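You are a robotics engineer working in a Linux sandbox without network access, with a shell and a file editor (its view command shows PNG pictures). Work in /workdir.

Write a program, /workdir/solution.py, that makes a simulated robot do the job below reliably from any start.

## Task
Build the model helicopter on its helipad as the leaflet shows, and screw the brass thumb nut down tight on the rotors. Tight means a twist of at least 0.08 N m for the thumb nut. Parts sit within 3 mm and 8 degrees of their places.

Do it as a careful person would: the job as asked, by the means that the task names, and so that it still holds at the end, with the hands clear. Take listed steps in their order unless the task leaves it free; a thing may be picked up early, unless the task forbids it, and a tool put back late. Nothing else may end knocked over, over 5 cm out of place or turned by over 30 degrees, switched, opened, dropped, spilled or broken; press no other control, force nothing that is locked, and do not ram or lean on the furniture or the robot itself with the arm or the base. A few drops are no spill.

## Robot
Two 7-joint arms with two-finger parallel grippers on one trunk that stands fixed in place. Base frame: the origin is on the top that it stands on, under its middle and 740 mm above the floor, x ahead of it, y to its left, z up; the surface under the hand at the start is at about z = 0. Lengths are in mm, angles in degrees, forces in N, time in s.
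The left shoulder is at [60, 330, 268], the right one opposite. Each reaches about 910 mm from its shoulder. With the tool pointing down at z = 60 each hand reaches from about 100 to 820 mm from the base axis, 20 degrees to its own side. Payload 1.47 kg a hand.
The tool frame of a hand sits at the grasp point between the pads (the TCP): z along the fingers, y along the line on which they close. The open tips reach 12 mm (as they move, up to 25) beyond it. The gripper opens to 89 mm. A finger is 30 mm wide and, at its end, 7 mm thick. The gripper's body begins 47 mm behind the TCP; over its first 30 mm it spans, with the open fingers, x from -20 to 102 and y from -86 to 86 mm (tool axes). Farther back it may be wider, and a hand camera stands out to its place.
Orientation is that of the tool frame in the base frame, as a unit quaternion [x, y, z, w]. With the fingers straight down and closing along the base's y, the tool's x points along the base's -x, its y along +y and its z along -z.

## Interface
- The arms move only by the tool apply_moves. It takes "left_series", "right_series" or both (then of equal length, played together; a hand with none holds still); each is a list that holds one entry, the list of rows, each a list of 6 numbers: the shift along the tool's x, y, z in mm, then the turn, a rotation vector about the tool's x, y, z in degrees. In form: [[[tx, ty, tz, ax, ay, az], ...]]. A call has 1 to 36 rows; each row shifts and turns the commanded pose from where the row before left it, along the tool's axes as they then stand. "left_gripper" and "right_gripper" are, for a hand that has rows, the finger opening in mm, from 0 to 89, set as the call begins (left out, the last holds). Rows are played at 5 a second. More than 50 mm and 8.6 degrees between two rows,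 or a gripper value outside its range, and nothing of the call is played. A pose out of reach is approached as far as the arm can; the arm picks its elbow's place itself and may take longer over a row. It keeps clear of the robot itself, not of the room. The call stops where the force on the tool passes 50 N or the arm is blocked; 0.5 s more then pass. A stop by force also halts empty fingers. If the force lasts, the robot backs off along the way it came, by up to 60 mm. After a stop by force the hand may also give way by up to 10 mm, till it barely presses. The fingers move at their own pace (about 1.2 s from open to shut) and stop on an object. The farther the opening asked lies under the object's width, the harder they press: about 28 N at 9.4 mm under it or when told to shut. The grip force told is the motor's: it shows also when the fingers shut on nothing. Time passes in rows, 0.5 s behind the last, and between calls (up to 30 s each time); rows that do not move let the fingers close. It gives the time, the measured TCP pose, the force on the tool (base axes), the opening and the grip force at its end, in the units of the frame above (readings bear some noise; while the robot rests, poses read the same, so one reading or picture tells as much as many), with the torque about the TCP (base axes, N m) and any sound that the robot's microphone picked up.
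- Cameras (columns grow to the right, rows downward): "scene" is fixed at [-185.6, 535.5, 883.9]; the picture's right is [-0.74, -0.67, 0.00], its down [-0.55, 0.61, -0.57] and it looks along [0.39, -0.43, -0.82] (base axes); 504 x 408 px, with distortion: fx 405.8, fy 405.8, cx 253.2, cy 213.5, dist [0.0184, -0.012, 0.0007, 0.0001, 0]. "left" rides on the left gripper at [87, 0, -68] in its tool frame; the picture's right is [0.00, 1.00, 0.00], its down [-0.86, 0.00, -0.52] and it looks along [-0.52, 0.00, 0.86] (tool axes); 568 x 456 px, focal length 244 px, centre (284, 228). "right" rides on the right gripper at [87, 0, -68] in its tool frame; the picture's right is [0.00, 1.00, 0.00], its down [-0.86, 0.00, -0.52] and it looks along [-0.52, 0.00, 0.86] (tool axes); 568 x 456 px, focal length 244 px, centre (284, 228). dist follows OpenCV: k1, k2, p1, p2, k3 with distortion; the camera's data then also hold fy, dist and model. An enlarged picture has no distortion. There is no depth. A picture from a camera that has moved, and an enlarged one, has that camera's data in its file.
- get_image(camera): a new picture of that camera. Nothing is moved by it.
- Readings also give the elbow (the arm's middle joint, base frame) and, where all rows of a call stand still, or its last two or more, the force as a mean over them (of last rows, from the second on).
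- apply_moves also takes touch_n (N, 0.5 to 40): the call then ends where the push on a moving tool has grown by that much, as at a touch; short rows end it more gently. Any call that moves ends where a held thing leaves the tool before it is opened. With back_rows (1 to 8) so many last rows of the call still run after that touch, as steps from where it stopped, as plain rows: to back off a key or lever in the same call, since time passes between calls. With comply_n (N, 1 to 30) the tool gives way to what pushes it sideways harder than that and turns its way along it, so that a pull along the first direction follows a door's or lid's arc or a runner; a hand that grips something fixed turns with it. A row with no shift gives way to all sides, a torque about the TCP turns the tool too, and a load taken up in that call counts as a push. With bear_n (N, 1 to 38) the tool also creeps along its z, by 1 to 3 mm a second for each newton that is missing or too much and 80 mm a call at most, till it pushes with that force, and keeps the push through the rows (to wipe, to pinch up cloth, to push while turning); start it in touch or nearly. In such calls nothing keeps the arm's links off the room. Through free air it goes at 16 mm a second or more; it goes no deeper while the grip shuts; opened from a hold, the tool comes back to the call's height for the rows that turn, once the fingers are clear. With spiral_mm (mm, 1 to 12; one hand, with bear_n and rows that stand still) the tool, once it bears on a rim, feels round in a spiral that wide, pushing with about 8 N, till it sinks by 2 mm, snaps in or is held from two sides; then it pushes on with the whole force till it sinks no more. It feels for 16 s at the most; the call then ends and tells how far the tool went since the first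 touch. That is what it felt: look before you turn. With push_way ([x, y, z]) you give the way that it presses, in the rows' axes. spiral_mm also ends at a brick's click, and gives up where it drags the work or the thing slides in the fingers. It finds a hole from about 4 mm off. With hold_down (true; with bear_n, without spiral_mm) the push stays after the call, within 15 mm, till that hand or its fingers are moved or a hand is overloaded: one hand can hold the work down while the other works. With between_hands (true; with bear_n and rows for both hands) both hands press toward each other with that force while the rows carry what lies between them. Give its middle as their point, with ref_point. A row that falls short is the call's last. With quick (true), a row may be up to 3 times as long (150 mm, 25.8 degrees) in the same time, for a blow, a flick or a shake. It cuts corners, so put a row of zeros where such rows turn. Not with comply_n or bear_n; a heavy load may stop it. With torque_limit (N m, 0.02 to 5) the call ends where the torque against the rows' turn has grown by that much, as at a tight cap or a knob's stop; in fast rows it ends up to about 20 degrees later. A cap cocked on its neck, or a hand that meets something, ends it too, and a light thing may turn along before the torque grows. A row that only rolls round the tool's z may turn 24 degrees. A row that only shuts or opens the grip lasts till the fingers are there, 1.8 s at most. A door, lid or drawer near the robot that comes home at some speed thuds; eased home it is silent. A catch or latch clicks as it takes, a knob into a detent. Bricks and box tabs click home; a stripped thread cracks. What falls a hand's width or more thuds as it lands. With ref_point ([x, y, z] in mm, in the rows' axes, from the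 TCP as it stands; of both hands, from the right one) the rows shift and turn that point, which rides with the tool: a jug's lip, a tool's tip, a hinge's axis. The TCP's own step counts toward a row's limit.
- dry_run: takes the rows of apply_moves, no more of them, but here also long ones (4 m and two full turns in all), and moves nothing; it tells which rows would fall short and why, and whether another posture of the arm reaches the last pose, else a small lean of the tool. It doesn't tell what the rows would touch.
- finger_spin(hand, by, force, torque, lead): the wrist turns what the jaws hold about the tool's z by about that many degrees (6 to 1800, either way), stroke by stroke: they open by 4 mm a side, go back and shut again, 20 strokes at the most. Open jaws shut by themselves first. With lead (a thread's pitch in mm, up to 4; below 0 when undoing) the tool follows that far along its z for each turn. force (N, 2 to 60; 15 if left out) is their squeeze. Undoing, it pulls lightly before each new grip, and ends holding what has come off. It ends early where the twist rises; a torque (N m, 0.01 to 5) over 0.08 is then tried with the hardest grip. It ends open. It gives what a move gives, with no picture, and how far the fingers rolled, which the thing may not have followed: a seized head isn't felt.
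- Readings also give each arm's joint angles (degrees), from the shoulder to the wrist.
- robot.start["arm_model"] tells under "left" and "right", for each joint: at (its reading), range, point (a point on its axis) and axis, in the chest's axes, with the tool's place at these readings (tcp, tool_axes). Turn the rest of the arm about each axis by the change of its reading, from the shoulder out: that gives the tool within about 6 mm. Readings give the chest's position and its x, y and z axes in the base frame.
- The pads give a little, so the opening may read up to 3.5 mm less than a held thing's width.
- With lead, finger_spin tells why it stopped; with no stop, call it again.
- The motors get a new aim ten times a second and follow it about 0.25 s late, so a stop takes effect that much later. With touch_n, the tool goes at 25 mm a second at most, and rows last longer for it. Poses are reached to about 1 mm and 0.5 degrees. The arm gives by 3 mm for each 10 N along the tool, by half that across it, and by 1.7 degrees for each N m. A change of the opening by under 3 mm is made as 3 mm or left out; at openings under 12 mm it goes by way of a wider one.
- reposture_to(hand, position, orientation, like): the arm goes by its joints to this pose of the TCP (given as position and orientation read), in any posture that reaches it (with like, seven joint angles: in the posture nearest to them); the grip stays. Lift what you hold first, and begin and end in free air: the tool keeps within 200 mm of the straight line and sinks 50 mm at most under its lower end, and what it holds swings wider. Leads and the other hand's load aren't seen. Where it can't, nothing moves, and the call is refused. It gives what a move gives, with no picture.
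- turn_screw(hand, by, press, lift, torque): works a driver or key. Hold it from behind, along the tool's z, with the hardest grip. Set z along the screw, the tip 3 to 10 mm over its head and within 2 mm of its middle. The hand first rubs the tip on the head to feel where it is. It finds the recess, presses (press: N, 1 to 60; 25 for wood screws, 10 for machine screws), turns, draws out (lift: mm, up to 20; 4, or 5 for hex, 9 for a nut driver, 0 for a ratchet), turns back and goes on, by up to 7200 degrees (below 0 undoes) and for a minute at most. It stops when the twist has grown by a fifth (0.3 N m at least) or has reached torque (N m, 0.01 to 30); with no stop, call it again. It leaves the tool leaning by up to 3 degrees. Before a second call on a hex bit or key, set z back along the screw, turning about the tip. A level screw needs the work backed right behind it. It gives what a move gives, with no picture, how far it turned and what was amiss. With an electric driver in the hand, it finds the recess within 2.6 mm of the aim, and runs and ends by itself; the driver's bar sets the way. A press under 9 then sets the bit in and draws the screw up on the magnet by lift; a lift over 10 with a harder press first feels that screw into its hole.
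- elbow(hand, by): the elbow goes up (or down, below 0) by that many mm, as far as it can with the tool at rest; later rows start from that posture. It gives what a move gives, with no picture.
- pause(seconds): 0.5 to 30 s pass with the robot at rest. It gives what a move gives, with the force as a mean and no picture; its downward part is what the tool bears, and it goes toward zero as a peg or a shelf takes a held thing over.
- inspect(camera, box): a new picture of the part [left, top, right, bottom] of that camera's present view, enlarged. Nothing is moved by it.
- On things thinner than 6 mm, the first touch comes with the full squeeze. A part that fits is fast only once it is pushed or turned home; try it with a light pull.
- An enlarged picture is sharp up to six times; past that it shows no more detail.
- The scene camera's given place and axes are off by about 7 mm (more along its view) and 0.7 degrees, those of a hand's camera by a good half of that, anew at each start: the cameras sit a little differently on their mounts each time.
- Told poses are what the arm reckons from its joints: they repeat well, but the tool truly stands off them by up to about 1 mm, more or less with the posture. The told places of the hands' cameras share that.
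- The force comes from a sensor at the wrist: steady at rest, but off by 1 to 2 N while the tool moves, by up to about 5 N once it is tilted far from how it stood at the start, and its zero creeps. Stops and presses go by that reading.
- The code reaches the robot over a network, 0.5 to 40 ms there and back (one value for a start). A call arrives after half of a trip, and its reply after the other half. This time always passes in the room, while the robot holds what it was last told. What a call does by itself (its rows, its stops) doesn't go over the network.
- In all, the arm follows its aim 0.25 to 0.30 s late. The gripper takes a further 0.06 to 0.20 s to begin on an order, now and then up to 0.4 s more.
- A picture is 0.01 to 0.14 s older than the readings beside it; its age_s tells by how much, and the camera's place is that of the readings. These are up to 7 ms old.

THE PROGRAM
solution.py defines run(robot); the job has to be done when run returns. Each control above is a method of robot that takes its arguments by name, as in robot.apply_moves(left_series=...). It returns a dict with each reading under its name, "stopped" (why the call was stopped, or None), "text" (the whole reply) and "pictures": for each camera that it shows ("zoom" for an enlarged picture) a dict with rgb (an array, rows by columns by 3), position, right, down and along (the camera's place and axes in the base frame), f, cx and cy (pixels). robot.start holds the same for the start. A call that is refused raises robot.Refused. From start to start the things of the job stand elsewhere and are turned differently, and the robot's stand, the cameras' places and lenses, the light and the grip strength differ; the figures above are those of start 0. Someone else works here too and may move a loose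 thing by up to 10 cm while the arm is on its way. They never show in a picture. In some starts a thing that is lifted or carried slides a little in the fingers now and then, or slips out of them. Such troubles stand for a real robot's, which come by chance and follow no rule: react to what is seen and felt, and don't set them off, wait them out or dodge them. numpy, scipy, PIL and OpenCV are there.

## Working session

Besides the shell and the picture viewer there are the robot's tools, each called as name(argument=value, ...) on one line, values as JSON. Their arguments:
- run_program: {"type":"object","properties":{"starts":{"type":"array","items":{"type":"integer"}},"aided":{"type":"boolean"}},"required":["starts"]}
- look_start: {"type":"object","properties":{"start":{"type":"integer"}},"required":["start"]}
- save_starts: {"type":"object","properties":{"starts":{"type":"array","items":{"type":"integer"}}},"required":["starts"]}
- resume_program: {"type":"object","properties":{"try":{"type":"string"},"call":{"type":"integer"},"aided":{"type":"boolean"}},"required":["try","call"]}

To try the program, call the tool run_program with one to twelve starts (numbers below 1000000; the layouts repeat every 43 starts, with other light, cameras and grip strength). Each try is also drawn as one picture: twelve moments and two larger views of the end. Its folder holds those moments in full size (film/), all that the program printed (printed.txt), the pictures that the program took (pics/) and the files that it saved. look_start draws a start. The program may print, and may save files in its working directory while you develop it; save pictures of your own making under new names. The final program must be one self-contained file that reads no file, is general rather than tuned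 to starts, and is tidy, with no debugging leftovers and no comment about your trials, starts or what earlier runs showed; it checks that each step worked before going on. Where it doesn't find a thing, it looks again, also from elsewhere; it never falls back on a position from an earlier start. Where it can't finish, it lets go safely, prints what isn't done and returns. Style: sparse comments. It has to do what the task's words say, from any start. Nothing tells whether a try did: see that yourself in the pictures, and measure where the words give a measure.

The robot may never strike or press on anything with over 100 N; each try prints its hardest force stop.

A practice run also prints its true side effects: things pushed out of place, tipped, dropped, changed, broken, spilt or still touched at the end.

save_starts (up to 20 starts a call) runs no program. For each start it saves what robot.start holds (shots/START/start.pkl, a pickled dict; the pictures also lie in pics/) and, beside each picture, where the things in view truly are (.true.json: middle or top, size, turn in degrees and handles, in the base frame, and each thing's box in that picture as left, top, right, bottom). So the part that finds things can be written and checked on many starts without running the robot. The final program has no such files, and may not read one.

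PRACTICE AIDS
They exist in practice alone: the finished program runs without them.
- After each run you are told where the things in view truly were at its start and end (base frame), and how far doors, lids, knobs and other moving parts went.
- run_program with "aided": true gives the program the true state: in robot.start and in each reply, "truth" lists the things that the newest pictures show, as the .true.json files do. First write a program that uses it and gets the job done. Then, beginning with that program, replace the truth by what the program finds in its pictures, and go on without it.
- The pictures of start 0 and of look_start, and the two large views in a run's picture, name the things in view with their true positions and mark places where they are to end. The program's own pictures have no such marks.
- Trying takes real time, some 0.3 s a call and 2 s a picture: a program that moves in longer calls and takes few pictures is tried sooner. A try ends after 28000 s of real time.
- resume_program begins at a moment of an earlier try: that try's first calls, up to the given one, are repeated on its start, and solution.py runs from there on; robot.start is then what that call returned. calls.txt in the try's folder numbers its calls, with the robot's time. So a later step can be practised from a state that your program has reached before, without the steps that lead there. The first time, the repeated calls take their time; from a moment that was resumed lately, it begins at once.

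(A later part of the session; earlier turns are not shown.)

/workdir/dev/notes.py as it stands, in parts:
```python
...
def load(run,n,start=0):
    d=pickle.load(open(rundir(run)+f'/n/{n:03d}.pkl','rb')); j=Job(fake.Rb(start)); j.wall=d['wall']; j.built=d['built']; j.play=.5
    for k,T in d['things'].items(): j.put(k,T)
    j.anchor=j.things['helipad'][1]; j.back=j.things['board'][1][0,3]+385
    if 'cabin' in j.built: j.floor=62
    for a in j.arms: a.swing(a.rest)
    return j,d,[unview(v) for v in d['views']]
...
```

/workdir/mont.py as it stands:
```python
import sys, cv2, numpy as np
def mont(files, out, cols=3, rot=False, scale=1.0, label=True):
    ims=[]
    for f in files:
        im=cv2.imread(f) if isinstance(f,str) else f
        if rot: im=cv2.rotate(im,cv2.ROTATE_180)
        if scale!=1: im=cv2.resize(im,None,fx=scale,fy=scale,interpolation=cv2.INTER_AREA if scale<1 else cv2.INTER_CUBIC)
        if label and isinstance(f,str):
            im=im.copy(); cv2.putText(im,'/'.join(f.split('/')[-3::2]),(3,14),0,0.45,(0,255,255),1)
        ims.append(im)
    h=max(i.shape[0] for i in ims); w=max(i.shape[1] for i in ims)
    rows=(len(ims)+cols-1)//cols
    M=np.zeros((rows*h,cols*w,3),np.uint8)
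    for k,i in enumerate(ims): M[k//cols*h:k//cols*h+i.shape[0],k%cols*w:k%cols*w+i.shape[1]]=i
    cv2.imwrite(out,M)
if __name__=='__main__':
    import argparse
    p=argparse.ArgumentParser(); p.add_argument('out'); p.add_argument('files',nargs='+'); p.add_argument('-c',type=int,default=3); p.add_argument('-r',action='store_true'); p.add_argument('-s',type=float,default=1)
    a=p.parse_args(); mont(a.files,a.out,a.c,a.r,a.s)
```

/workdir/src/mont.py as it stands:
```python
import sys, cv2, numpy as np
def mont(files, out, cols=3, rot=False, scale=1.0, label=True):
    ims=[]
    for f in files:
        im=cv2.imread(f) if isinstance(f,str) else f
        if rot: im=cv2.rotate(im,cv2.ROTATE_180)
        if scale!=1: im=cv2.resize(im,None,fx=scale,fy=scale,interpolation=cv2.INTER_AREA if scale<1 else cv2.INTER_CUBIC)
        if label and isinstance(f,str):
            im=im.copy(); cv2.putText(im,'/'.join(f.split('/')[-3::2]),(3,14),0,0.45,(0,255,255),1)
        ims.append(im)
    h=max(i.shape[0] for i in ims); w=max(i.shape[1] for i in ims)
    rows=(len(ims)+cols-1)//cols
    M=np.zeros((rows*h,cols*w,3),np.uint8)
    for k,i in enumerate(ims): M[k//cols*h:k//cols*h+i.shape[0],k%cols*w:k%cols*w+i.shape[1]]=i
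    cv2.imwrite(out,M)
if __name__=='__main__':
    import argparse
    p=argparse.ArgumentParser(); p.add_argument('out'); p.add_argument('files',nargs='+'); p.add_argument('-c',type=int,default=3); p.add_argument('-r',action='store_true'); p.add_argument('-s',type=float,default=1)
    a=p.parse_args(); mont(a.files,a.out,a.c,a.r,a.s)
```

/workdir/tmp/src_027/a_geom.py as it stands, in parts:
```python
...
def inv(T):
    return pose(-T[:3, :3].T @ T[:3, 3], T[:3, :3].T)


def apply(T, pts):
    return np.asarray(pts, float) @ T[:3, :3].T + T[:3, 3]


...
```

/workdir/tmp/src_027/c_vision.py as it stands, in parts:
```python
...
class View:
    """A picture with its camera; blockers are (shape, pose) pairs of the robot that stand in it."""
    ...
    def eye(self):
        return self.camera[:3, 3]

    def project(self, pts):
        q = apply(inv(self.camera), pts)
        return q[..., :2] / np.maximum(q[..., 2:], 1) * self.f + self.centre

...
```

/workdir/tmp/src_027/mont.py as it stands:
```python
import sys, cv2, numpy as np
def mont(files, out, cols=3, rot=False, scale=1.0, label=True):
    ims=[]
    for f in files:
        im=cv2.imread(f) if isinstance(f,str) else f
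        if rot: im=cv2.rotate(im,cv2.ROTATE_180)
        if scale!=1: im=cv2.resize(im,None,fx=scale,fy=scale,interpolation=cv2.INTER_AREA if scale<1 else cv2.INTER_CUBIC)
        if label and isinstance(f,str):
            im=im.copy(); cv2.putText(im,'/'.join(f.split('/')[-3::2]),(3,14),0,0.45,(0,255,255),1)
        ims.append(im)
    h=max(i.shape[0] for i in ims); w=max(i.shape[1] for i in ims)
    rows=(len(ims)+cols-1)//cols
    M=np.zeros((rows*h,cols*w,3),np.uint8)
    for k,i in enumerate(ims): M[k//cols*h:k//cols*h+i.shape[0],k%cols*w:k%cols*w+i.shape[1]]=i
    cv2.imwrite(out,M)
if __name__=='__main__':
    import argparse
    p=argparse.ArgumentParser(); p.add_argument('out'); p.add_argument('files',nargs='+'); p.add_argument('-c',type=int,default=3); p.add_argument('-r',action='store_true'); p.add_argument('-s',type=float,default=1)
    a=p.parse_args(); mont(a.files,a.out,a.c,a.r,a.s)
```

```bash
cd /workdir && cat src/h_job.py
```

```text
from g_plan import *

RIGID = ("helipad", "gear", "cabin", "canopy", "cowl")
SURVEYS = ((320, 170, 0), (270, 280, 50), (330, 90, -45))
CALIBRATION = (((180,), (0,)), ((45, 90), (30,)), ((270, 315), (30,)), ((135, 225), (-15,)))
# Shifts along and across the hand that are tried when a part doesn't start on its pins.
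PROBES = ((0, 0), (0, 0), (1.5, 0), (-1.5, 0), (0, 1.3), (0, -1.3), (3, 0), (-3, 0))
# Shifts and turns that are tried when it catches on its way down.
NUDGES = ((0, 0, 0), (0, 0, 0), (0.9, 0, 0), (-0.9, 0, 0), (0, 0.8, 0), (0, -0.8, 0), (0, 0, 3), (0, 0, -3))
# These parts sit close by a wall of the cabin, and come down this far from their seats till they are past its top.
STANDOFF = {"boom": -4, "canopy": 4}
# These parts' seats overhang, so that a firm push would tip what they sit on.
OVERHANGING = ("canopy", "fin")
ROTORS = ("rotor", "second rotor")
TWIST, PITCH, NUT_HOME = 0.12, 1.0, 98


def on_helipad(name):
    return np.zeros(3) if name == "helipad" else on_helipad(STEPS[name][0]) + STEPS[name][1]


@functools.lru_cache(maxsize=None)
def assembly(names):
    return joined([(SHAPES[name], on_helipad(name)) for name in names])


def hand_axes(T):
    """Level axes along and across the jaws, and the upright."""
    y = unit(T[:3, 1] * (1, 1, 0))
    return np.c_[np.cross(y, Z), y, Z]


def turned(T, pivot, R):
    return pose(pivot - R @ pivot, R) @ T


class Job(Planner):
    """Builds the helicopter step by step."""

    def __init__(self, robot):
        super().__init__(robot)
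        self.built, self.doubtful, self.shifted, self.surveys, self.anchor = ["helipad"], set(), set(), 0, None
        self.handled, self.troubled, self.tight = "gear", False, False

    def points(self, name):
        shape, T = self.things[name]
        return apply(T, shape.points)

    def put(self, name, T):
        self.things[name] = SHAPES[kind_of(name)], T

    def survey(self):
        """Takes panoramas of the table, from other places each time."""
        x, y, yaw = SURVEYS[self.surveys % len(SURVEYS)]
        self.panoramas, self.surveys = [], self.surveys + 1
        for arm in self.arms:
            side = np.sign(arm.base[1])
            for T in (sighting(np.array([x, side * y, 0]), 470, side * yaw * share, 15) for share in (1, 0.5, 0)):
                q = self.posture(arm, T)
                if q is not None and self.hand_gap(T, 89, None) > 15:
                    self.go(arm, T, q)
                    arm.grip(89)
                    self.panoramas.append(arm.panorama())
                    break

    def search(self):
        """Finds the loose parts in the panoramas."""
        loose = [name for name in STEPS if name not in self.built]
        self.find_parts(loose, min(2 + self.surveys, 8))
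        self.doubtful = {name for name in loose if self.merits.get(name, 0) < 0.95 or kind_of(name) == "rotor"}

    def find_helipad(self):
        aboard = {name: self.things.pop(name) for name in self.built[1:]}
        fits = self.spot("helipad", self.panoramas, self.on_table, False)
        self.things.update(aboard)
        if not fits or fits[0].merit < 0.4:
            raise Trouble("the helipad isn't in sight")
        self.move_helipad(fits[0].pose)
        self.anchor = fits[0].pose

    def move_helipad(self, T):
        for name in self.built[1:]:
            self.put(name, T @ inv(self.things["helipad"][1]) @ self.things[name][1])
        self.put("helipad", T)

    def prepare(self, name):
        """Finds everything and works out how the cameras sit."""
        self.things.setdefault("leaflet", (SHAPES["leaflet"], pose((435, 0, 0))))  # keeps the hands off the far side
        self.survey()
        self.find_room()
        self.find_helipad()
        for arm in self.arms[::-1]:
            views = []
            for yaws, leans in CALIBRATION:
                with contextlib.suppress(Trouble):
                    views.append(self.observe(self.points("helipad"), "helipad", (), [arm], leans, yaws))
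            while len(views) < len(CALIBRATION):
                views.append(self.observe(self.points("helipad"), "helipad", views, [arm]))
            self.calibrate(arm, views)
        for view in self.panoramas:
            view.camera = view.told @ min(self.arms, key=lambda arm: abs(arm.base[1] - view.eye[1])).mount
        self.play, self.anchor = 0.5, self.things["helipad"][1]
        self.find_room()
        self.search()
        say({k: round(float(v), 2) for k, v in self.merits.items()}, self.anchor[:3, 3], self.anchor[2, :3] * 57.3)  #DEV
        return True

    def close_views(self, pts, name):
        views = [self.observe(pts, name)]
        with contextlib.suppress(Trouble):
            views.append(self.observe(pts, name, views))
        return views

    def examine(self, name, guess):
        """The fits of a part near a guess, from close by."""
        self.things.pop(name, None)
        views = self.close_views(apply(guess, SHAPES[kind_of(name)].points), name)
        fits = self.measure(name, views, guess)
        note(self, "examine %.2f" % (fits[0].merit if fits else 0), name, (fits or [None])[0], views)  #DEV
        return fits

    def likely_places(self, name):
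        """Where a part was last known to be, then where new surveys suggest it."""
        if name in self.things:
            yield self.things[name][1]
        for _ in SURVEYS:
            self.survey()
            self.search()
            note(self, "survey", name, (self.last[name] or [None])[0], self.panoramas)  #DEV
            leads = [self.things[name][1]] if name in self.things else []
            for T in self.leads[name]:
                if all(np.linalg.norm((T - other)[:3, 3]) > 40 for other in leads):
                    leads.append(T)
            yield from leads[:3]

    def locate(self, name):
        """Makes sure of where a part lies."""
        if name in self.things and name not in self.doubtful and self.things[name][1][2, 2] > 0.9999:
            return
        fits = []
        for guess in self.likely_places(name):
            with contextlib.suppress(Trouble):
                fits = ranked(fits + self.examine(name, guess))
            if fits and fits[0].merit > 0.9:
                break
        if not fits or fits[0].merit < 0.7:
            raise Trouble(f"the {name} is nowhere to be seen")
        self.put(name, fits[0].pose)
        self.doubtful.discard(name)

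    def follow(self, name, arm):
        """Corrects a part's place by a look from where the hand is."""
        shape, T = self.things[name]
        view, others = arm.look(self.points(name)), self.standing(name, "board")
        fit = ranked(judged(shape, Fit(shape, T, [view], reaches, (4, 4, 0.02, 0.02, 0.02, 5), others=others), [view], others)
                     for reaches in ((6, 4, 2.5, 1.5, 1), (3, 2, 1.5, 1)))[0]
        note(self, "follow", name, fit, [view], T)  #DEV
        if fit.seen > 10:
            if fit.merit < 0.6:
                raise Trouble(f"the {name} isn't where it was")
            self.put(name, fit.pose @ pose(R=rot(Z, -rotvec(inv(T) @ fit.pose)[2] * (name in ROUND))))

    def guarded(self, arm, T, step=10):
        """Moves to a pose, ready to stop at a touch; returns what the arm falls short by."""
        stopped = arm.move(T, step, touch_n=5)
        error = T[:3, 3] - arm.tool[:3, 3]
        if stopped or np.linalg.norm(error) > 3.5:
            raise Trouble(f"the {arm.side} hand was held up: {stopped or 'out of reach'}")
        return error

    @contextlib.contextmanager
    def attempting(self, arm, T):
        """Makes the planner shy of a pose at which something goes wrong."""
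        try:
            yield
        except Trouble:
            self.setbacks.append((arm, T))
            raise

    def approach(self, arm, T, top):
        """Travels to the top pose in a posture from which the arm can go on down to T."""
        low = self.posture(arm, T)
        q = self.posture(arm, top) if low is None else self.posture(arm, top, low)
        try:
            if q is None:
                raise NoWay(f"the {arm.side} arm has no posture for that")
            self.go(arm, top, q)
            if arm.falls_short([shifted(T, (top - T)[:3, 3] / 2), T]):
                raise NoWay(f"the {arm.side} arm can't get down there")
        except NoWay:
            self.setbacks += [(arm, T)] * 3
            raise

    def pick(self, plan):
        name, arm, hold, shape = plan.name, plan.arm, plan.hold, self.things[plan.name][0]
        self.handled = name
        on_part = inv(self.things[name][1]) @ hold.pick
        self.approach(arm, hold.pick, self.hover(hold.pick, -hold.pick[:3, 2], 50))
        arm.grip(plan.opening)
        in_hand = apply(inv(on_part), shape.probes)
        between = in_hand[np.all(np.abs(in_hand[:, :2]) < (22, plan.opening / 2 + 14), 1)]
        with self.attempting(arm, hold.pick):
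            self.follow(name, arm)
            for back in (50, np.clip(fingertip(plan.opening) - between[:, 2].min() + 5, 10, 30)):
                self.guarded(arm, self.things[name][1] @ on_part @ pose(-back * Z))
            self.follow(name, arm)
            T = self.things[name][1] @ on_part
            arm.move(shifted(T, self.guarded(arm, T @ pose(-6 * Z))), 3, touch_n=3)
            off = apply(inv(T), arm.tool[:3, 3])
            if abs(off[2]) > 3:
                raise Trouble(f"the fingers don't get round the {name}")
            arm.grip(max(0, hold.grip.width - 14))
            say("grip", name, off.round(1), arm.width, hold.grip.width)  #DEV
            if not -min(5.5, 0.7 * hold.grip.width) < arm.width - hold.grip.width < 3:
                raise Trouble(f"the {name} isn't in the fingers as meant")
        arm.load, arm.span = (shape, pose(-off * (1, 0, 1)) @ inv(hold.tool)), arm.width
        del self.things[name]
        fit = self.held_fit(arm, self.held_view(arm), arm.tool @ arm.load[1], (2, 0.7, 0.25, 1, 0.7, 4), (4, 3, 2, 1.2, 0.8))
        note(self, "gripped", name, fit, [fit.edges[0].view], arm.tool @ arm.load[1], arm)  #DEV
        arm.load = shape, inv(arm.tool) @ fit.pose
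        self.rise(name, arm)

    def rise(self, name, arm):
        """Lifts a part straight up till it is clear of everything."""
        heights = [self.hover(arm.aim, Z, 5, arm.load)]
        heights += [shifted(heights[0], Z * more) for more in range(10, 130, 10)]
        T = next((T for T in heights if gap(arm.load[0], T @ arm.load[1], self.standing(), 8) >= 8), heights[0])
        if arm.move(T, 15) or not arm.holding:
            raise Trouble(f"the {name} didn't come up with the hand")

    def held_view(self, arm):
        pts = apply(arm.load[1], arm.load[0].probes)
        return arm.look(apply(arm.tool, pts[np.linalg.norm(pts - 20 * Z, axis=1) < 55]), 12)

    def held_fit(self, arm, view, guess, spread, reaches):
        shape, grasp = arm.load[0], apply(inv(arm.load[1]), 20 * Z)
        others = self.standing("board")
        fit = judged(shape, Fit(shape, guess, [view], reaches, spread, hand_axes(arm.tool), others, pivot=grasp), [view], others)
        if shape in (SHAPES[kind] for kind in ROUND):
            fit.pose = fit.pose @ pose(R=rot(Z, -rotvec(inv(guess) @ fit.pose)[2]))
        return fit

    def check_hold(self, name, arm):
        """Looks how the part sits in the fingers, in which it may have slid."""
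        if not arm.holding:
            raise Trouble(f"the {name} has slipped out")
        view, T, axes = self.held_view(arm), arm.tool @ arm.load[1], hand_axes(arm.tool)
        fit = same = self.held_fit(arm, view, T, (1, 0.5, 0.1, 0.3, 0.3, 1), (1.5, 1, 0.8))
        for along, down, turn in ((0, 0, 0), (0, 4, 0), (0, 9, 0), (4, 2, 0), (-4, 2, 0), (0, 2, 12), (0, 2, -12)):
            guess = shifted(turned(T, apply(arm.tool, 20 * Z), rot(axes[:, 1], turn)), axes @ (along, 0, -down))
            other = self.held_fit(arm, view, guess, (4, 0.7, 4, 1, 8, 2), (4, 3, 2, 1.2, 0.8, 0.8))
            if other.support > max(fit.support, same.support + 0.07):
                fit = other
        note(self, "held" if fit is same else "SLID %.2f" % same.support, name, fit, [view], T, arm)  #DEV
        if fit.support < 0.5:
            raise Trouble(f"the {name} isn't seen in the fingers as it should be")
        arm.load = arm.load[0], inv(arm.tool) @ fit.pose

    def model_view(self, name, arm):
        ring = self.seat(name)[:3, 3] + np.array([X, -X, Y, -Y]) * 100
        view = arm.look(np.vstack([ring + Z * STEPS[name][2], ring * (1, 1, 0) + 26 * Z]), 0)
        if arm.load:
            view.blockers.append((arm.load[0], arm.tool @ arm.load[1]))
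        return view

    def fit_helipad(self, name, views):
        """Corrects the model's place, as the last of the views has it."""
        def bettered(guesses, spread):
            other = max((Fit(shape, guess, views[-1:], (5, 3, 2, 1.5, 1, 0.8), spread, **options) for guess in guesses),
                        key=lambda other: other.support)
            if other.support <= sum(fit.supports[-1:]) + max(0.03, 12 / (other.seen + 1)):
                return fit
            say("rocked" if spread[3] > 1 else "pushed", "%.2f" % (other.support - sum(fit.supports[-1:])), apply(other.pose, pivot) - apply(fit.pose, pivot), rotvec(other.pose @ inv(fit.pose)).round(1))  #DEV
            self.anchor = other.pose
            del views[:-1]
            return other

        rigid = tuple(part for part in self.built if part in RIGID)
        shape, T, pivot = assembly(rigid), self.things["helipad"][1], on_helipad(name) * (1, 1, 0)
        level = turned(T, apply(T, pivot), swing(T[:3, 2], self.anchor[:3, 2]))
        level = shifted(level, Z * (apply(self.anchor, pivot) - apply(T, pivot))[2])
        options = dict(others=self.standing("board", *rigid), pivot=pivot)
        sliding, ways = (5, 5, 0.6, 0.25, 0.25, 3), (0 * X, X, -X, Y, -Y)
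        fit = Fit(shape, level, views, (2.5, 1.5, 1, 0.8), sliding, **options)
        # It may have been pushed, or have rocked on the board's edge.
        fit = bettered([shifted(level, 5 * way) for way in ways], sliding)
        fit = bettered([turned(fit.pose, apply(fit.pose, pivot), rot(way, 2)) for way in ways], (5, 5, 3, 3, 3, 3))
        note(self, "pad", shape, fit, views[-1:], T)  #DEV
        if fit.supports[-1:] < [0.35]:
            self.doubtful.add("helipad")
            raise Trouble("the helipad has moved")
        self.move_helipad(shifted(fit.pose, -fit.offsets[-1]))
        if STEPS[name][0] == "boom":
            shape, T = self.things["boom"]
            fit = Fit(shape, T, views[-1:], (4, 2.5, 1.5, 1, 0.8), (0.4, 0.4, 0.1, 0.3, 0.3, 3),
                      others=self.standing("board", "boom"), pivot=np.array([50, 0, 0]))
            note(self, "boom", "boom", fit, views[-1:], T)  #DEV
            if fit.support < 0.45 and fit.seen > 30:
                self.doubtful.add("boom")
                raise Trouble("the boom isn't where it was")
            self.put("boom", fit.pose)
< truncated lines 302-339 >
...oad))
        look()
        with self.attempting(arm, goal()):
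            for attempt, (along, across) in enumerate(PROBES):
                if attempt < 2:
                    self.guarded(arm, goal(depth + 8, standoff))
                    look()
                probe = hand_axes(arm.tool) @ (along, across, 0)
                T = shifted(goal(depth + 3), probe)
                stopped = arm.move(T, 10, touch_n=4)
                error = (T - arm.tool)[:3, 3] * (1, 1, 0)
                say(" try", attempt, error.round(1), stopped and stopped[:60])  #DEV
                if not arm.holding:
                    raise Trouble(f"the {name} has slipped out")
                if stopped or np.linalg.norm(error) > 3.5:
                    arm.move(goal(depth + 8, standoff), 5)
                elif self.lower(name, arm, shifted(goal(), probe + error / 2)):
                    self.put(name, self.seat(name))
                    arm.release(10)
                    return
            raise Trouble(f"the {name} doesn't go on")

    def withdraw(self, arm):
        """Draws the open hand back along its fingers, then up."""
        arm.move(arm.aim @ pose(-35 * Z), 8)
        arm.move(self.hover(arm.aim, Z, 35), 20)

    def put_down(self, name, arm):
        """Sets the held part on a free place of the board."""
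        self.memory, self.spots = {}, list(self.free_spots(name))
        _, place = self.setting_down(name, arm, inv(arm.load[1]), arm.width)
        if place is None:
            raise Trouble(f"no place to set the {name} down")
        T = place @ inv(arm.load[1])
        self.approach(arm, T, self.hover(T, Z, 30, arm.load))
        with self.attempting(arm, T):
            self.guarded(arm, shifted(T, Z * 25))
        arm.move(shifted(T, -Z * 5), 3, touch_n=3)
        arm.move(shifted(arm.aim, Z * 0.7))
        self.let_go(name, arm)

    def let_go(self, name, arm):
        """Opens the fingers little by little, so that a leaning part eases down."""
        self.put(name, arm.tool @ arm.load[1])
        self.doubtful.add(name)
        arm.release(5)
        arm.move(arm.aim @ pose(-10 * Z), 2.5)
        arm.release(8)
        self.withdraw(arm)

    def seat_views(self, name):
        return self.close_views(apply(self.seat(name), SHAPES[kind_of(name)].points), name)

    def sits(self, name, views):
        """Whether the views show the part down on its seat; its place is noted also where it has stuck higher up."""
        def fitted(height, yaw):
            fit = Fit(shape, seat @ pose(Z * height, rot(Z, yaw)), views, (3, 2, 1.2, 0.8), (0.3, 0.3, 0.5, 0.7, 0.7, 4),
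                      others=others, pivot=np.zeros(3))
            fit.off = inv(seat) @ fit.pose
            return judged(shape, fit, views, others, 0.06 * (fit.off[2, 3] < 2.5))

        self.fit_helipad(name, views)
        shape, seat, others = SHAPES[kind_of(name)], self.seat(name), self.standing(name, "board")
        yaws = range(-88, 92, 4) if kind_of(name) == "rotor" else (0,)
        yaw = max(yaws, key=lambda yaw: fitted(0, yaw).merit)
        heights = (0,) if name in self.built else np.arange(0, STEPS[name][2] + 1, 4.5)
        fit = ranked(fitted(height, yaw) for height in heights)[0]
        note(self, "sits %.2f" % fit.merit, name, fit, views, seat)  #DEV
        if fit.merit < 0.87:
            return False
        down = np.linalg.norm(fit.off[:3, 3]) < 2.5 and angle(fit.off[:3, 2], Z) < 5
        yaw = rotvec(fit.off)[2] * (name not in ROUND)
        self.put(name, seat @ pose(R=rot(Z, yaw)) if down else fit.pose)
        return down and abs(yaw) < (15 if kind_of(name) == "rotor" else 5)

    def best_plan(self, name):
        """The plan that leads to the seat or, if that is awkward, to a better place to take the part from."""
        direct = self.plan(name, True)
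        if direct.cost < (150 if name in self.shifted else 75):
            return direct
        aside = self.plan(name, False)
        return aside if aside.cost + 40 < direct.cost else direct

    def choose(self, name):
        """The plan for a part, or first for a loose one that is in its way."""
        plan = self.best_plan(name)
        loose = [other for other in STEPS if other in self.things and other not in (name, *self.built)]
        for room, other in sorted((gap(*self.things[name], [self.things[other]], 45), other) for other in loose):
            if plan.cost > 100 and room < 45:
                thing = self.things.pop(other)
                eased = self.best_plan(name)
                self.things[other] = thing
                say("crowded by", other, round(room), plan.cost, eased.cost)  #DEV
                if eased.cost + 40 <= plan.cost:
                    self.locate(other)
                    clearing = self.plan(other, False)
                    if clearing.cost < plan.cost:
                        return clearing
        if np.isinf(plan.cost):
            del self.things[name]
            raise Trouble(f"no way to take hold of the {name}")
        return plan

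    def add(self, name):
        """Has one go at a part; tells whether it is on."""
        if name == "fin" and "boom" in self.doubtful:
            self.confirm("boom")
        if name in self.doubtful:
            near = name not in self.things or np.linalg.norm((self.things[name][1] - self.seat(name))[:2, 3]) < 90
            if near and self.sits(name, self.seat_views(name)):
                return True
        self.locate(name)
        off = inv(self.seat(name)) @ self.things[name][1]
        if name == "nut" and np.linalg.norm(off[:3, 3]) < 12 and angle(off[:3, 2], Z) < 15:  # the thread has it already
            self.put(name, self.seat(name))
            return True
        plan = self.choose(name)
        say("==", plan.name, desc(self, plan.name, plan, plan.for_seat), self.arms[0].readings["clock"])  #DEV
        self.pick(plan)
        if not plan.for_seat:
            self.put_down(plan.name, plan.arm)
            self.shifted.add(plan.name)
            return False
        self.mount(name, plan.arm, plan.goal)
        self.doubtful.add(name)
        self.withdraw(plan.arm)
        return self.sits(name, [self.model_view(name, plan.arm)])

    def install(self, name):
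        self.persist(self.add, name, 20)
        self.built.append(name)

    def confirm(self, name):
        """Makes sure that a part is still on, and puts it back unless the rotors are in the way."""
        if not self.sits(name, self.seat_views(name)):
            if name != "fin" and ROTORS[0] in self.built:
                self.put(name, self.seat(name))
                raise Trouble(f"the {name} isn't seen on its seat")
            self.built.remove(name)
            self.doubtful.add(name)
            self.install(name)
        self.doubtful.discard(name)
        return True

    def come_down(self, name, poses, opening, *without):
        """Brings an open hand down round a part of the model, to one of some poses on the helipad."""
        arm, T = self.reach([self.things["helipad"][1] @ T for T in poses], opening, (name, *without))
        on_pad = inv(self.things["helipad"][1]) @ T
        self.approach(arm, T, shifted(T, Z * 70))
        arm.grip(opening)
        self.fit_helipad(name, [self.model_view(name, arm)])
        with self.attempting(arm, T):
            T = self.things["helipad"][1] @ on_pad
            self.guarded(arm, shifted(T, self.guarded(arm, shifted(T, Z * 40))), 4)
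        return arm

    def pinch(self, name, spots, width, opening, *without):
        """Lines parts up with the helipad by closing the jaws to their width, with the tips at one of some spots."""
        poses = [pose(on_helipad(name) + spot + Z * fingertip(width), rot(Z, yaw) @ DOWN) for spot in spots for yaw in (0, 180)]
        arm = self.come_down(name, poses, opening, *without)
        arm.grip(width + 1.2)
        arm.release(10)
        self.withdraw(arm)

    def align_tail(self, name):
        """Takes up the boom's play on its pins; tells whether the tail is straight."""
        self.confirm(name)
        aside = (inv(self.things["helipad"][1]) @ self.things[name][1])[1, 3]
        say("tail %.1f" % aside)  #DEV
        if abs(aside) < 1.4:
            return True
        self.pinch(name, [(3, -0.9 * np.sign(aside), 2)], 14, 32)
        return False

    def skew(self, views):
        """How far, in degrees, the rotors stand turned from the fuselage at the most."""
        for name in ROTORS:
            self.sits(name, views)
        say("skew", [round(rotvec(inv(self.seat(name)) @ self.things[name][1])[2], 1) for name in ROTORS])  #DEV
        return max(abs(rotvec(inv(self.seat(name)) @ self.things[name][1])[2]) for name in ROTORS)

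    def align_rotors(self, name):
        """Turns the rotors along the fuselage; tells whether they are."""
        skew = self.skew(self.seat_views(name))
        if skew < 2.5:
            return True
        self.pinch(ROTORS[0], [(-60, 0, 1), (60, 0, 1)], 12.8, min(80, 26 + 2.7 * skew), ROTORS[1])
        return False

    def over_nut(self):
        top = (inv(self.things["helipad"][1]) @ self.things["nut"][1])[:3, 3] + Z * (4.5 + fingertip(26))
        return self.come_down("nut", [pose(top, rot(Z, yaw) @ DOWN) for yaw in range(0, 360, 30)], 40)

    def spin(self, arm, by):
        """Turns the nut and keeps track of its height; returns why the turning ended early, or None."""
        reply = arm.call("finger_spin", hand=arm.side, by=by, lead=np.sign(by) * PITCH, torque=TWIST if by > 0 else 4 * TWIST)
        arm.aim = arm.tool
        say({k: v for k, v in reply.items() if k[:4] not in ("left", "righ", "text", "ches", "trut", "pict")}, (inv(self.seat("nut")) @ arm.tool)[:3, 3].round(1))  #DEV
        sunk = np.sign(by) * abs(reply["fingers rolled"]) / 360 * PITCH
        self.put("nut", self.things["nut"][1] @ pose(-Z * min(sunk, self.nut_gap())))
        return reply["stopped"]

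    def nut_gap(self):
        return (inv(self.things["cabin"][1]) @ self.things["nut"][1])[2, 3] - NUT_HOME

    def fasten(self, name):
        """Runs the nut down the mast; tells whether it is tight, on rotors that are straight."""
        if name in self.doubtful:
            self.measure_nut(self.seat_views(name))
        arm, stopped = self.over_nut(), None
        for _ in range(5):
            stopped = self.spin(arm, 720)
            if stopped:
                break
            T = self.things[name][1]
            self.guarded(arm, pose(apply(T, Z * (4.5 + fingertip(26))), swing(arm.tool[:3, 2], -T[:3, 2]) @ arm.tool[:3, :3]), 3)
        self.withdraw(arm)
        views = self.seat_views(ROTORS[1])
        skew = self.skew(views)
        self.measure_nut(views)
        if stopped and "torque asked" not in stopped:
            raise Trouble(f"the nut was held up: {stopped}")
        if stopped and (self.nut_gap() > 2 or skew > 6):
            arm = self.over_nut()
            self.spin(arm, -120)
            self.withdraw(arm)
            self.persist(self.align_rotors, ROTORS[1], 4)
            return False
        return bool(stopped)

    def measure_nut(self, views):
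        self.fit_helipad("nut", views)
        shape, seat, others = SHAPES["nut"], self.seat("nut"), self.standing("nut", "board")
        fit = ranked(judged(shape, Fit(shape, seat @ pose(-Z * sunk), views, (2.5, 1.5, 1, 0.8), (0.5, 0.5, 2, 0.5, 0.5, 0.1),
                                       others=others), views, others) for sunk in (0, 3.2, 6.4))[0]
        note(self, "nut %.2f" % fit.merit, "nut", fit, views, seat)  #DEV
        if fit.merit < 0.7:
            raise Trouble("the nut isn't seen on the mast")
        self.put("nut", seat @ pose(Z * (inv(seat) @ fit.pose)[2, 3]))
        self.doubtful.discard("nut")

    def recover(self):
        """Brings the hands back to free air, empty."""
        name = self.handled
        self.doubtful.add(name)
        self.arms[0].call("pause", seconds=0.5)
        for arm in self.arms:
            arm.aim = arm.tool
            if arm.holding:
                self.rise(name, arm)
                self.put_down(name, arm)
            elif arm.load:
                below = (arm.tool @ arm.load[1])[:3, 3]
                self.put(name, pose((*below[:2], self.ground(below)), (arm.tool @ arm.load[1])[:3, :3]))
                arm.load = None
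            if self.hover(arm.aim, Z, 0)[2, 3] > arm.aim[2, 3] + 5 or self.hand_gap(arm.tool, arm.width, None) < 10:
                arm.release(8)
                self.withdraw(arm)
        if "helipad" in self.doubtful and self.play < 1:
            self.survey()
            self.find_helipad()
            self.search()
            self.doubtful.add(name)

    def persist(self, step, name, goes):
        """Repeats a step till it has worked."""
        self.setbacks = []
        for _ in range(goes):
            try:
                if self.troubled:
                    self.recover()
                    self.doubtful.add(name)
                self.troubled = False
                if step(name):
                    self.doubtful.discard(name)
                    return
            except Trouble as trouble:
                print(f"{str(trouble)[:110]}; trying again")
                say("!!", trouble)  #DEV
                self.troubled = True
        raise Trouble(f"the {name} could not be got right")

    def leave(self):
        """Sets down what is still held and takes the arms out of the way."""
        with contextlib.suppress(Trouble):
            self.recover()
        for arm in self.arms:
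            with contextlib.suppress(Trouble):
                if arm.holding:
                    arm.move(shifted(arm.tool, -Z * arm.tool[2, 3]), 5, touch_n=3)
                    self.let_go(self.handled, arm)
                self.retire(arm)

    def build(self):
        if restore(self): return self.go_on()  #DEV
        self.persist(self.prepare, "helipad", 4)
        checkpoint(self); self.go_on()  #DEV
    def go_on(self):  #DEV
        for name in STEPS:
            if name in self.built: continue  #DEV
            self.install(name)
            if name == "cabin":
                self.floor = 62
            if name == "fin":
                self.persist(self.confirm, "canopy", 3)
            checkpoint(self)  #DEV
        with contextlib.suppress(Trouble):  # fasten looks at the rotors again
            self.persist(self.align_rotors, ROTORS[1], 5)
        self.persist(self.fasten, "nut", 6)
        self.tight = True
        self.persist(self.align_tail, "fin", 5)
        self.persist(self.confirm, "canopy", 3)


def run(robot):
    job = Job(robot)
    try:
        job.build()
        print("The helicopter is built and its nut is tight.")
    except Trouble as trouble:
        missing = ", ".join(name for name in STEPS if name not in job.built) or "none"
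        print(f"Not finished: {trouble}. Parts not on: {missing}. The nut is {'tight' if job.tight else 'not tight'}.")
    job.leave()
    report(job)  #DEV
```

```bash
cd /workdir && cat src/b_models.py; ls runs/041_start42 runs/041_start42/pics | head -40; ls shots/42 shots/42/pics
```

```text
from a_geom import *

# Parts are modelled upright, nose toward +x, with their underside at z = 0.


def pin(x, y, z0, z1, colour="wood", tip=1.8):
    return [prism(circle(x, y, 3, 16), z0, z1 - 1.5, colour),
            prism(circle(x, y, 3, 16), z1 - 1.5, z1, colour, circle(x, y, tip, 16))]


def holes(spots, z, up):
    return [e for x, y in spots for e in marking(level(circle(x, y, 3.2), z), Z * up, -1)]


def side_panels(y, boxes, bright):
    return [e for s in (-1, 1) for box in boxes
            for e in marking([(x, s * y, z) for x, z in rect(*box)], Y * s, bright)]


def bar(section, x0, x1, colour):
    return Solid([(x0, y, z) for y, z in section], [(x1, y, z) for y, z in section], colour)


def helipad_shape():
    solids = [prism(rect(-135, 135, -55, 55), 0, 18, "slate"), prism(circle(-78, 0, 5), 18, 57, "wood")]
    paint = [(rect(-131.5, 131.5, -51.4, 51.4), 1), (rect(-129.9, 129.9, -49.9, 49.9), -1),
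             (circle(52.3, 0, 49.8, 64), 1), (circle(52.3, 0, 46, 64), -1), ([(108.3, -18), (126, 0), (108.3, 18)], 1)]
    return Shape(solids + pin(33, 0, 18, 42) + pin(67, 0, 18, 42),
                 [e for ring, bright in paint for e in marking(level(ring, 18.2), Z, bright)], 3)


def gear_shape():
    solids = [prism(chamfered(-27, 27, 12.8, 3.5, 3), 7, 15, "dark")]
    skid = [(y + np.sign(y), z + np.sign(z)) for y, z in circle(0, 0, 2, 20, 0.5)]
    for s in (-1, 1):
        solids.append(bar([(25 * s + y, 3 + z) for y, z in skid], -41.6, 41.6, "dark"))
        leg = [(14 * s, 15), (27 * s, 5.5), (23 * s, 4), (12 * s, 11)]
        solids += [bar(leg, x - 3, x + 3, "dark") for x in (-20, 20)]
    spots = [(-17, 0), (17, 0)]
    return Shape(solids, holes(spots, 15, 1) + holes(spots, 7, -1))


def cabin_shape():
    solids = [prism(rect(-35, 29, -22, 22), 0, 42, "grey"),
              prism(mirrored([(29, -22), (55, -18), (65, -8)]), 0, 16, "grey"),
              prism(mirrored([(-65, -12), (-35, -21.8)]), 0, 24, "grey")]
    solids += pin(-3, 0, 42, 110, "brass", 2) + pin(-23, 0, 42, 51) + pin(44, -8, 16, 25) + pin(44, 8, 16, 25)
    solids += pin(-58, 0, 24, 33) + pin(-45, 0, 24, 33)
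    panels = side_panels(22, [(-27, -9, 24, 37), (1, 19, 24, 37), (-34, 28, 10, 17)], 0)
    return Shape(solids, panels + holes([(-20, 0), (14, 0)], 0, -1))


def boom_shape():
    solids = [prism(mirrored([(-66, -7), (36, -11), (66, -11)]), 0, 15, "grey"),
              prism(rect(-36, -18, -24, 24), 9.5, 12.5, "orange")]
    return Shape(solids + pin(-58, 0, 15, 24) + pin(-45, 0, 15, 24), holes([(44, 0), (57, 0)], 0, -1))


def canopy_shape():
    base, top = mirrored([(-17, -21), (7, -17.5), (17, -8)]), mirrored([(-17, -17.5), (-7, -15), (-2, -7.5)])
    return Shape([prism(base, 0, 12, "blue"), prism(base, 12, 25, "blue", top)], holes([(-3, -8), (-3, 8)], 0, -1), 1)


def fin_shape():
    outline = [(-11, 12), (17, 12), (-3, 33), (-17, 33)]
    blade = Solid([(x, -3, z) for x, z in outline], [(x, 3, z) for x, z in outline], "red")
    return Shape([prism(chamfered(-11, 17, 7, 2, 2), 0, 12, "red"), blade], holes([(-3.5, 0), (9.5, 0)], 0, -1), 1)


def cowl_shape():
    spots = [(-16, 0), (4, 0)]
    return Shape([prism(mirrored([(-26, -12), (-18, -17), (18, -17), (26, -9)]), 0, 16, "white")],
                 holes(spots, 16, 1) + holes(spots, 0, -1) + side_panels(17, [(-12, 10, 5, 11)], -1), 1)


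def rotor_shape():
    solids = [prism(circle(0, 0, 11), 0, 14, "grey")]
    for x0, x1, colour in (-104, -88, "yellow"), (-88, 88, "dark"), (88, 104, "yellow"):
        solids.append(prism(rect(x0, x1, -6.4, 6.4), 8, 11, colour))
    tips = [e for x0 in (-104, 88) for z, up in ((11, 1), (8, -1))
            for e in marking(level(rect(x0, x0 + 16, -6.4, 6.4), z), Z * up, 1)[1 if x0 < 0 else 3::4]]
    return Shape(solids, holes([(0, 0)], 14, 1) + holes([(0, 0)], 0, -1) + tips)


def spacer_shape():
    rim, face = circle(0, 0, 8), circle(0, 0, 7.5)
    return Shape([prism(face, 0, 0.5, "steel", rim), prism(rim, 0.5, 11.5, "steel"), prism(rim, 11.5, 12, "steel", face)],
                 holes([(0, 0)], 12, 1) + holes([(0, 0)], 0, -1), 1)


def nut_shape():
    return Shape([prism(circle(0, 0, 13), 4, 13, "brass"), prism(circle(0, 0, 7), 0, 4, "brass")],
                 holes([(0, 0)], 13, 1) + holes([(0, 0)], 0, -1), 1)


def leaflet_shape():
    """A tent of card; the origin lies at the middle of its printed face's lower edge."""
    outline = [(0, 0), (193, 0), (135, 265)]
    return Shape([Solid([(x, -210, z) for x, z in outline], [(x, 210, z) for x, z in outline], "white")], step=6)


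def board_shape():
    strips = [prism(rect(82, 108, y - 4, y + 4), 8, 11, "wood") for y in (215, 300)]
    return Shape([prism(rect(-140, 140, -380, 380), 0, 8, "green")] + strips, step=3)


TABLE = Shape([prism(rect(-300, 1200, -1200, 1200), -400, 0, "wood")], step=1000), np.eye(4)
TRUNK = Shape([prism(rect(-300, 75, -55, 55), 0, 130, "dark"), prism(rect(-200, -50, -60, 60), 700, 950, "dark"),
               prism(rect(-45, 15, -25, 25), 130, 700, "dark", rect(-190, -130, -25, 25))], step=20), np.eye(4)
PLINTH = Shape([prism(circle(0, 0, 84), 0, 122, "grey"), prism(circle(0, 0, 64), 122, 290, "grey")], step=12)
SHAPES = {"board": board_shape(), "leaflet": leaflet_shape(),
          "helipad": helipad_shape(), "gear": gear_shape(), "cabin": cabin_shape(), "boom": boom_shape(),
          "canopy": canopy_shape(), "fin": fin_shape(), "cowl": cowl_shape(), "rotor": rotor_shape(),
          "spacer": spacer_shape(), "nut": nut_shape()}


def fingertip(opening):
    """How far the tips reach beyond the TCP: the fingers swing on 55 mm links."""
    return np.sqrt(55 ** 2 - (opening / 2 - 9) ** 2) - 30


@functools.lru_cache(maxsize=None)
def hand_shape(opening, without=None):
    tip, y = fingertip(opening), opening / 2
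    solids = [prism(rect(-20, 20, -52, 52), -77, -47, "hand"), prism(rect(-43, 43, -64, 64), -160, -77, "hand"),
              prism(rect(68, 102, -24, 24), -98, -55, "camera")]
    for s in (-1, 1):
        solids += [prism(rect(-15, 15, s * y, s * (y + 7)), tip - 48, tip, "finger"),
                   prism(rect(-13, 13, s * (y + 7), s * (y + 27)), tip - 48, tip - 13, "hand",
                         rect(-13, 13, s * (y + 7), s * (y + 13))),
                   prism(rect(-19, 19, s * 10, s * max(50, y + 42)), -77, tip - 46, "hand",
                         rect(-19, 19, s * (y + 3), s * (y + 36)))]
    return Shape([s for s in solids if s.colour != without], step=6)
runs/041_start42:
calls.txt
cp_boom.pkl
cp_cabin.pkl
cp_gear.pkl
cp_helipad.pkl
film
film.png
log.txt
n
pics
printed.txt
solution.py

runs/041_start42/pics:
000_left.json
000_left.png
000_right.json
000_right.png
000_scene.json
000_scene.png
008_zoom.json
008_zoom.png
009_zoom.json
009_zoom.png
010_zoom.json
010_zoom.png
011_zoom.json
011_zoom.png
012_zoom.json
012_zoom.png
013_zoom.json
013_zoom.png
019_zoom.json
019_zoom.png
020_zoom.json
020_zoom.png
021_zoom.json
021_zoom.png
022_zoom.json
shots/42:
pics
start.pkl

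shots/42/pics:
000_left.json
000_left.png
000_left.true.json
000_right.json
000_right.png
000_right.true.json
000_scene.json
000_scene.png
000_scene.true.json
```

```bash
cd /workdir && sed -n 298,345p src/h_job.py; cat dev/notes.py; cat src/c_vision.py | sed -n 1,70p
```

```text
            if fit.support < 0.45 and fit.seen > 30:
                self.doubtful.add("boom")
                raise Trouble("the boom isn't where it was")
            self.put("boom", fit.pose)

    def lower(self, name, arm, goal):
        """Feels its way down to a goal from just over the pins; tells whether the part went home."""
        def height():
            return (arm.tool - goal)[:3, 3] @ seat[:3, 2]

        seat, depth = self.seat(name), STEPS[name][2]
        beyond, push = (1.5, 4) if name in OVERHANGING else (5, 6)
        for along, across, turn in NUDGES:
            T = shifted(turned(goal, seat[:3, 3], rot(seat[:3, 2], turn)), hand_axes(goal) @ (along, across, 0))
            if along or across or turn:
                arm.move(shifted(T, seat[:3, 2] * (height() + 1)), 2)
            arm.move(shifted(T, seat[:3, 2] * -beyond), 3, touch_n=push)
            say("  lower %.1f" % height(), arm.read("ft_force"), (arm.tool - goal)[:2, 3].round(1), (arm.readings["stopped"] or "no stop")[:16])  #DEV
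            if arm.holding and 10.5 < height() < depth - 2.5:  # caught on the mast's shoulder
                arm.feel(-seat[:3, 2])
                say("  feel %.1f" % height(), (arm.tool - goal)[:2, 3].round(1), arm.readings["stopped"])  #DEV
            if not arm.holding:
                raise Trouble(f"the {name} has slipped out")
            if height() < 1.8:
                return True
            if height() > depth - 2.5:
                break
        arm.move(shifted(goal, seat[:3, 2] * (depth + 4)), 5)
        return False

    def mount(self, name, arm, symmetry):
        """Sets the held part on its pins or on the mast, and lets go."""
        def goal(height=0, standoff=0):
            return self.seat(name) @ pose((standoff, 0, height)) @ symmetry @ inv(arm.load[1])

        def look():
            self.check_hold(name, arm)
            views.append(self.model_view(name, arm))
            self.fit_helipad(name, views)

        depth, standoff, views = STEPS[name][2], STANDOFF.get(name, 0), []
        self.approach(arm, goal(), self.hover(goal(0, standoff), self.seat(name)[:3, 2], depth + 50, arm.load))
        look()
        with self.attempting(arm, goal()):
            for attempt, (along, across) in enumerate(PROBES):
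                if attempt < 2:
                    self.guarded(arm, goal(depth + 8, standoff))
                    look()
import sys; sys.path[:0]=['/workdir/dev','/workdir/src']
import pickle,glob,time
from h_job import *
import h_job,fake
from mont import mont
np.set_printoptions(precision=2,suppress=True,linewidth=200)
_src=open('/workdir/dev/debug.py').read(); exec(_src[_src.index('def overlay'):_src.index('def note')]); exec(_src[_src.index('def desc'):_src.index('def checkpoint')])
h_job.say=print; h_job.note=lambda *a,**k:0; h_job.desc=desc
def rundir(run): return (glob.glob(f'/workdir/runs/{run}')+glob.glob(f'/workdir/runs/{run}*'))[0]
def unview(d):
    v=View(dict(rgb=cv2.imdecode(d['png'],1),f=d['f'],cx=d['c'][0]+.5,cy=d['c'][1]+.5,position=d['told'][:3,3],right=d['told'][:3,0],down=d['told'][:3,1],along=d['told'][:3,2]))
    v.camera=d['camera']; v.blockers=[(SHAPES[b] if isinstance(b,str) else hand_shape(b,"camera"),T) for b,T in d['blockers']]; return v
def load(run,n,start=0):
    d=pickle.load(open(rundir(run)+f'/n/{n:03d}.pkl','rb')); j=Job(fake.Rb(start)); j.wall=d['wall']; j.built=d['built']; j.play=.5
    for k,T in d['things'].items(): j.put(k,T)
    j.anchor=j.things['helipad'][1]; j.back=j.things['board'][1][0,3]+385
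    if 'cabin' in j.built: j.floor=62
    for a in j.arms: a.swing(a.rest)
    return j,d,[unview(v) for v in d['views']]
def find(run,pat):
    import re
    return [int(l.split()[0][1:]) for l in open(rundir(run)+'/log.txt') if l[0]=='#' and re.search(pat,l)]
from b_models import *

CAMERA = pose([87, 0, -68], rot(Y, -31.2) @ rot(Z, 90))
FOCAL, PICTURE = 244.3, np.array([568, 456])


class View:
    """A picture with its camera; blockers are (shape, pose) pairs of the robot that stand in it."""

    def __init__(self, picture, mount=np.eye(4), blockers=()):
        axes = np.c_[picture["right"], picture["down"], picture["along"]]
        self.told = pose(picture["position"], Rotation.from_matrix(axes).as_matrix())
        self.camera, self.blockers = self.told @ mount, list(blockers)
        self.f, self.centre = picture["f"], np.array([picture["cx"], picture["cy"]]) - 0.5
        self.rgb = picture["rgb"]
        self.size = np.array(self.rgb.shape[1::-1])
        self.image = cv2.GaussianBlur(self.rgb.astype(np.float32), (0, 0), 0.9)

    @property
    def eye(self):
        return self.camera[:3, 3]

    def project(self, pts):
        q = apply(inv(self.camera), pts)
        return q[..., :2] / np.maximum(q[..., 2:], 1) * self.f + self.centre

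    def rays(self, pixels):
        q = (np.asarray(pixels, float) - self.centre) / self.f
        return np.concatenate([q, np.ones_like(q[..., :1])], -1) @ self.camera[:3, :3].T

    def on_level(self, pixels, z):
        rays = self.rays(pixels)
        return self.eye + rays * ((z - self.eye[2]) / np.minimum(rays[..., 2:], -1e-3))

    def mm_per_pixel(self, pts):
        return np.maximum((pts - self.eye) @ self.camera[:3, 2], 1) / self.f

    def clear(self, pts, others=()):
        """Whether each point lies in the picture with nothing in front of it."""
        u = self.project(pts)
        ok = np.all((u > 4) & (u < self.size - 5), 1)
        for shape, T in self.blockers + list(others):
            k = np.flatnonzero(ok)
            eye, local = apply(inv(T), self.eye), apply(inv(T), pts[k])
            near = np.linalg.norm(np.cross(unit(local - eye), shape.middle - eye), axis=1) < shape.radius + 1
            if near.any() and shape.distance(eye[None])[0] > 1:
                ok[k[near]] = ~shape.hides(local[near], eye, 0.3)
        return ok


def sample(image, pixels):
    pixels = pixels.astype(np.float32)
    return cv2.remap(image, pixels[..., 0], pixels[..., 1], cv2.INTER_LINEAR, borderMode=cv2.BORDER_REPLICATE)


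class Edges:
    """The model edges that a view should show, each with the nearest strong edge found across it."""

    def __init__(self, view, shape, T, reach, others=()):
        k, outline = shape.seen_edges(apply(inv(T), view.eye))
        ok = view.clear(apply(T, shape.at[k]), others)
        k, self.outline = k[ok], outline[ok] | (shape.bright[k[ok]] != 0)
        self.view, self.local, self.count = view, shape.at[k], len(k)
        if not len(k):
            return
        pts = apply(T, self.local)
        u = view.project(pts)
        ahead = view.project(apply(T, self.local + 0.1 * shape.tangent[k])) - u
        along = unit(ahead)
        self.normal, self.scale = np.c_[along[:, 1], -along[:, 0]], view.mm_per_pixel(pts)
```

View /workdir/runs/041_start42/film.png

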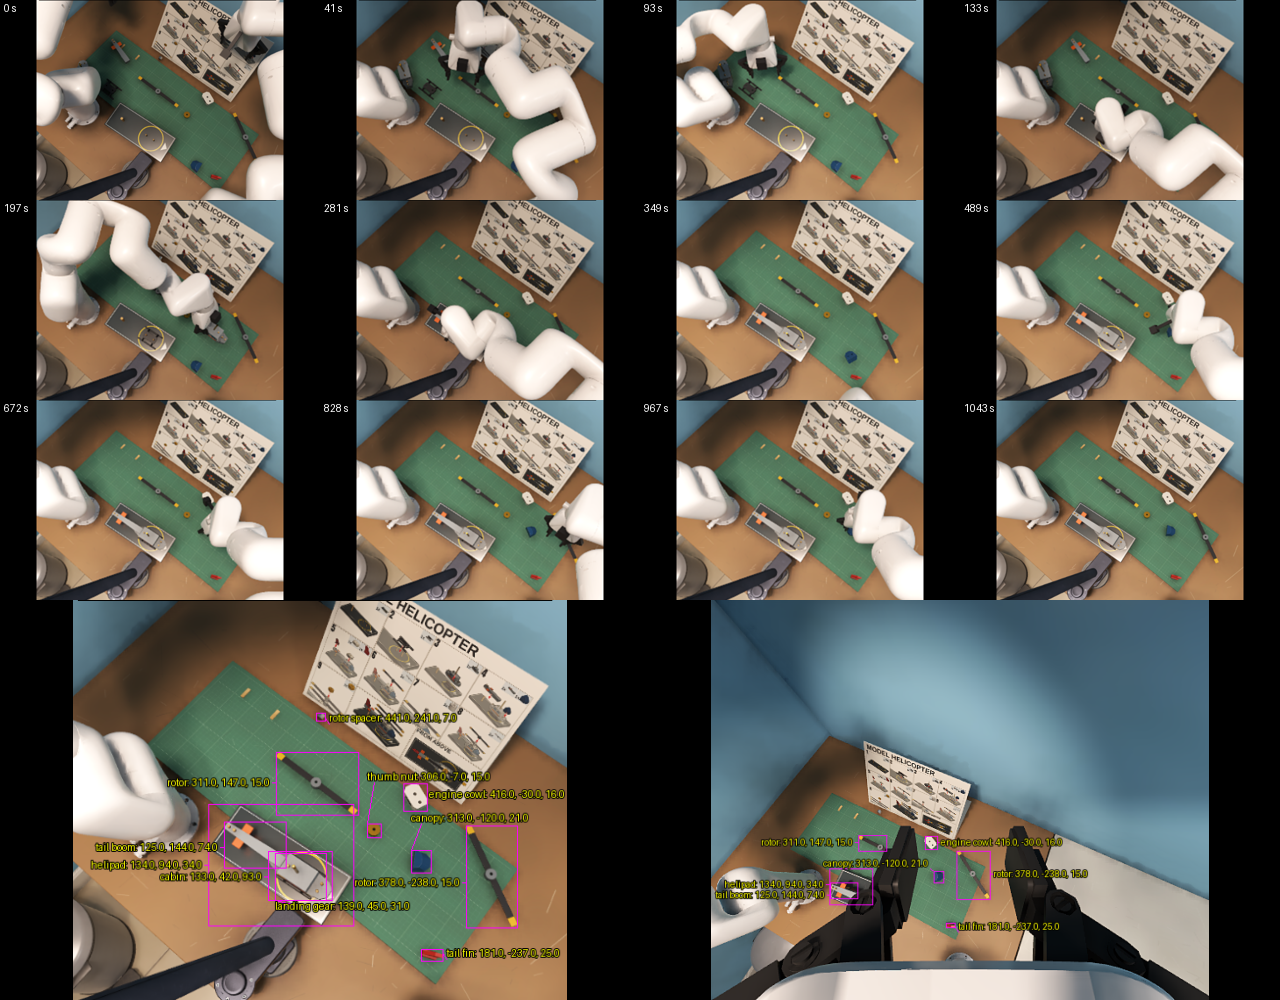

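```bash
cd /workdir && cat > tmp/q5.py <<'EOF'
import sys,json,glob; sys.path[:0]=['/workdir/dev']
from notes import *
rows=[]
for f in sorted(glob.glob('runs/041_start42/pics/*.json')):
    d=json.load(open(f))
    if 'position' not in d: print(f,d.keys()); break
    im=cv2.imread(f[:-5]+'.png')
    v=View(dict(d,rgb=im))
    pts=np.array([(75,0,0),(75,0,130),(0,0,60),(40,50,60),(40,-50,60)])
    u=v.project(pts); ok=np.all((u>0)&(u<v.size),1)&(apply(inv(v.camera),pts)[:,2]>20)
    if ok.sum()>=4: rows.append((f,ok.sum(),v.eye.round(),round(v.f),im.shape))
for r in rows[:40]: print(r)
print(len(rows))
EOF
python tmp/q5.py; cat runs/041_start42/pics/008_zoom.json
```

```text
('runs/041_start42/pics/000_scene.json', np.int64(5), array([ -23., -138., 1090.]), 562, (408, 504, 3))
('runs/041_start42/pics/029_zoom.json', np.int64(5), array([211., -14., 293.]), 437, (456, 568, 3))
('runs/041_start42/pics/044_zoom.json', np.int64(4), array([312., 118., 264.]), 399, (456, 568, 3))
('runs/041_start42/pics/051_zoom.json', np.int64(5), array([212.,  94., 317.]), 464, (456, 568, 3))
('runs/041_start42/pics/060_zoom.json', np.int64(5), array([190.,  39., 318.]), 405, (456, 568, 3))
('runs/041_start42/pics/064_zoom.json', np.int64(4), array([314., 119., 268.]), 399, (456, 568, 3))
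('runs/041_start42/pics/101_zoom.json', np.int64(5), array([223.,  53., 218.]), 590, (456, 568, 3))
('runs/041_start42/pics/130_zoom.json', np.int64(5), array([251., 547., 110.]), 338, (456, 568, 3))
('runs/041_start42/pics/136_zoom.json', np.int64(4), array([244., 537.,  84.]), 394, (456, 568, 3))
('runs/041_start42/pics/185_zoom.json', np.int64(4), array([110., 178., 205.]), 428, (456, 568, 3))
('runs/041_start42/pics/885_scene.json', np.int64(5), array([ -23., -138., 1090.]), 562, (408, 504, 3))
('runs/041_start42/pics/886_left.json', np.int64(5), array([333., 202., 907.]), 244, (456, 568, 3))
('runs/041_start42/pics/887_right.json', np.int64(5), array([ 334., -203.,  908.]), 244, (456, 568, 3))
13
{"position": [320.6, 169.7, 469.3], "right": [-0.0006, 1.0, -0.0025], "down": [0.9607, 0.0013, 0.2774], "along": [0.2774, -0.0022, -0.9607], "f": 714.2, "cx": 830.2, "cy": 666.5, "age_s": 0.047}
```

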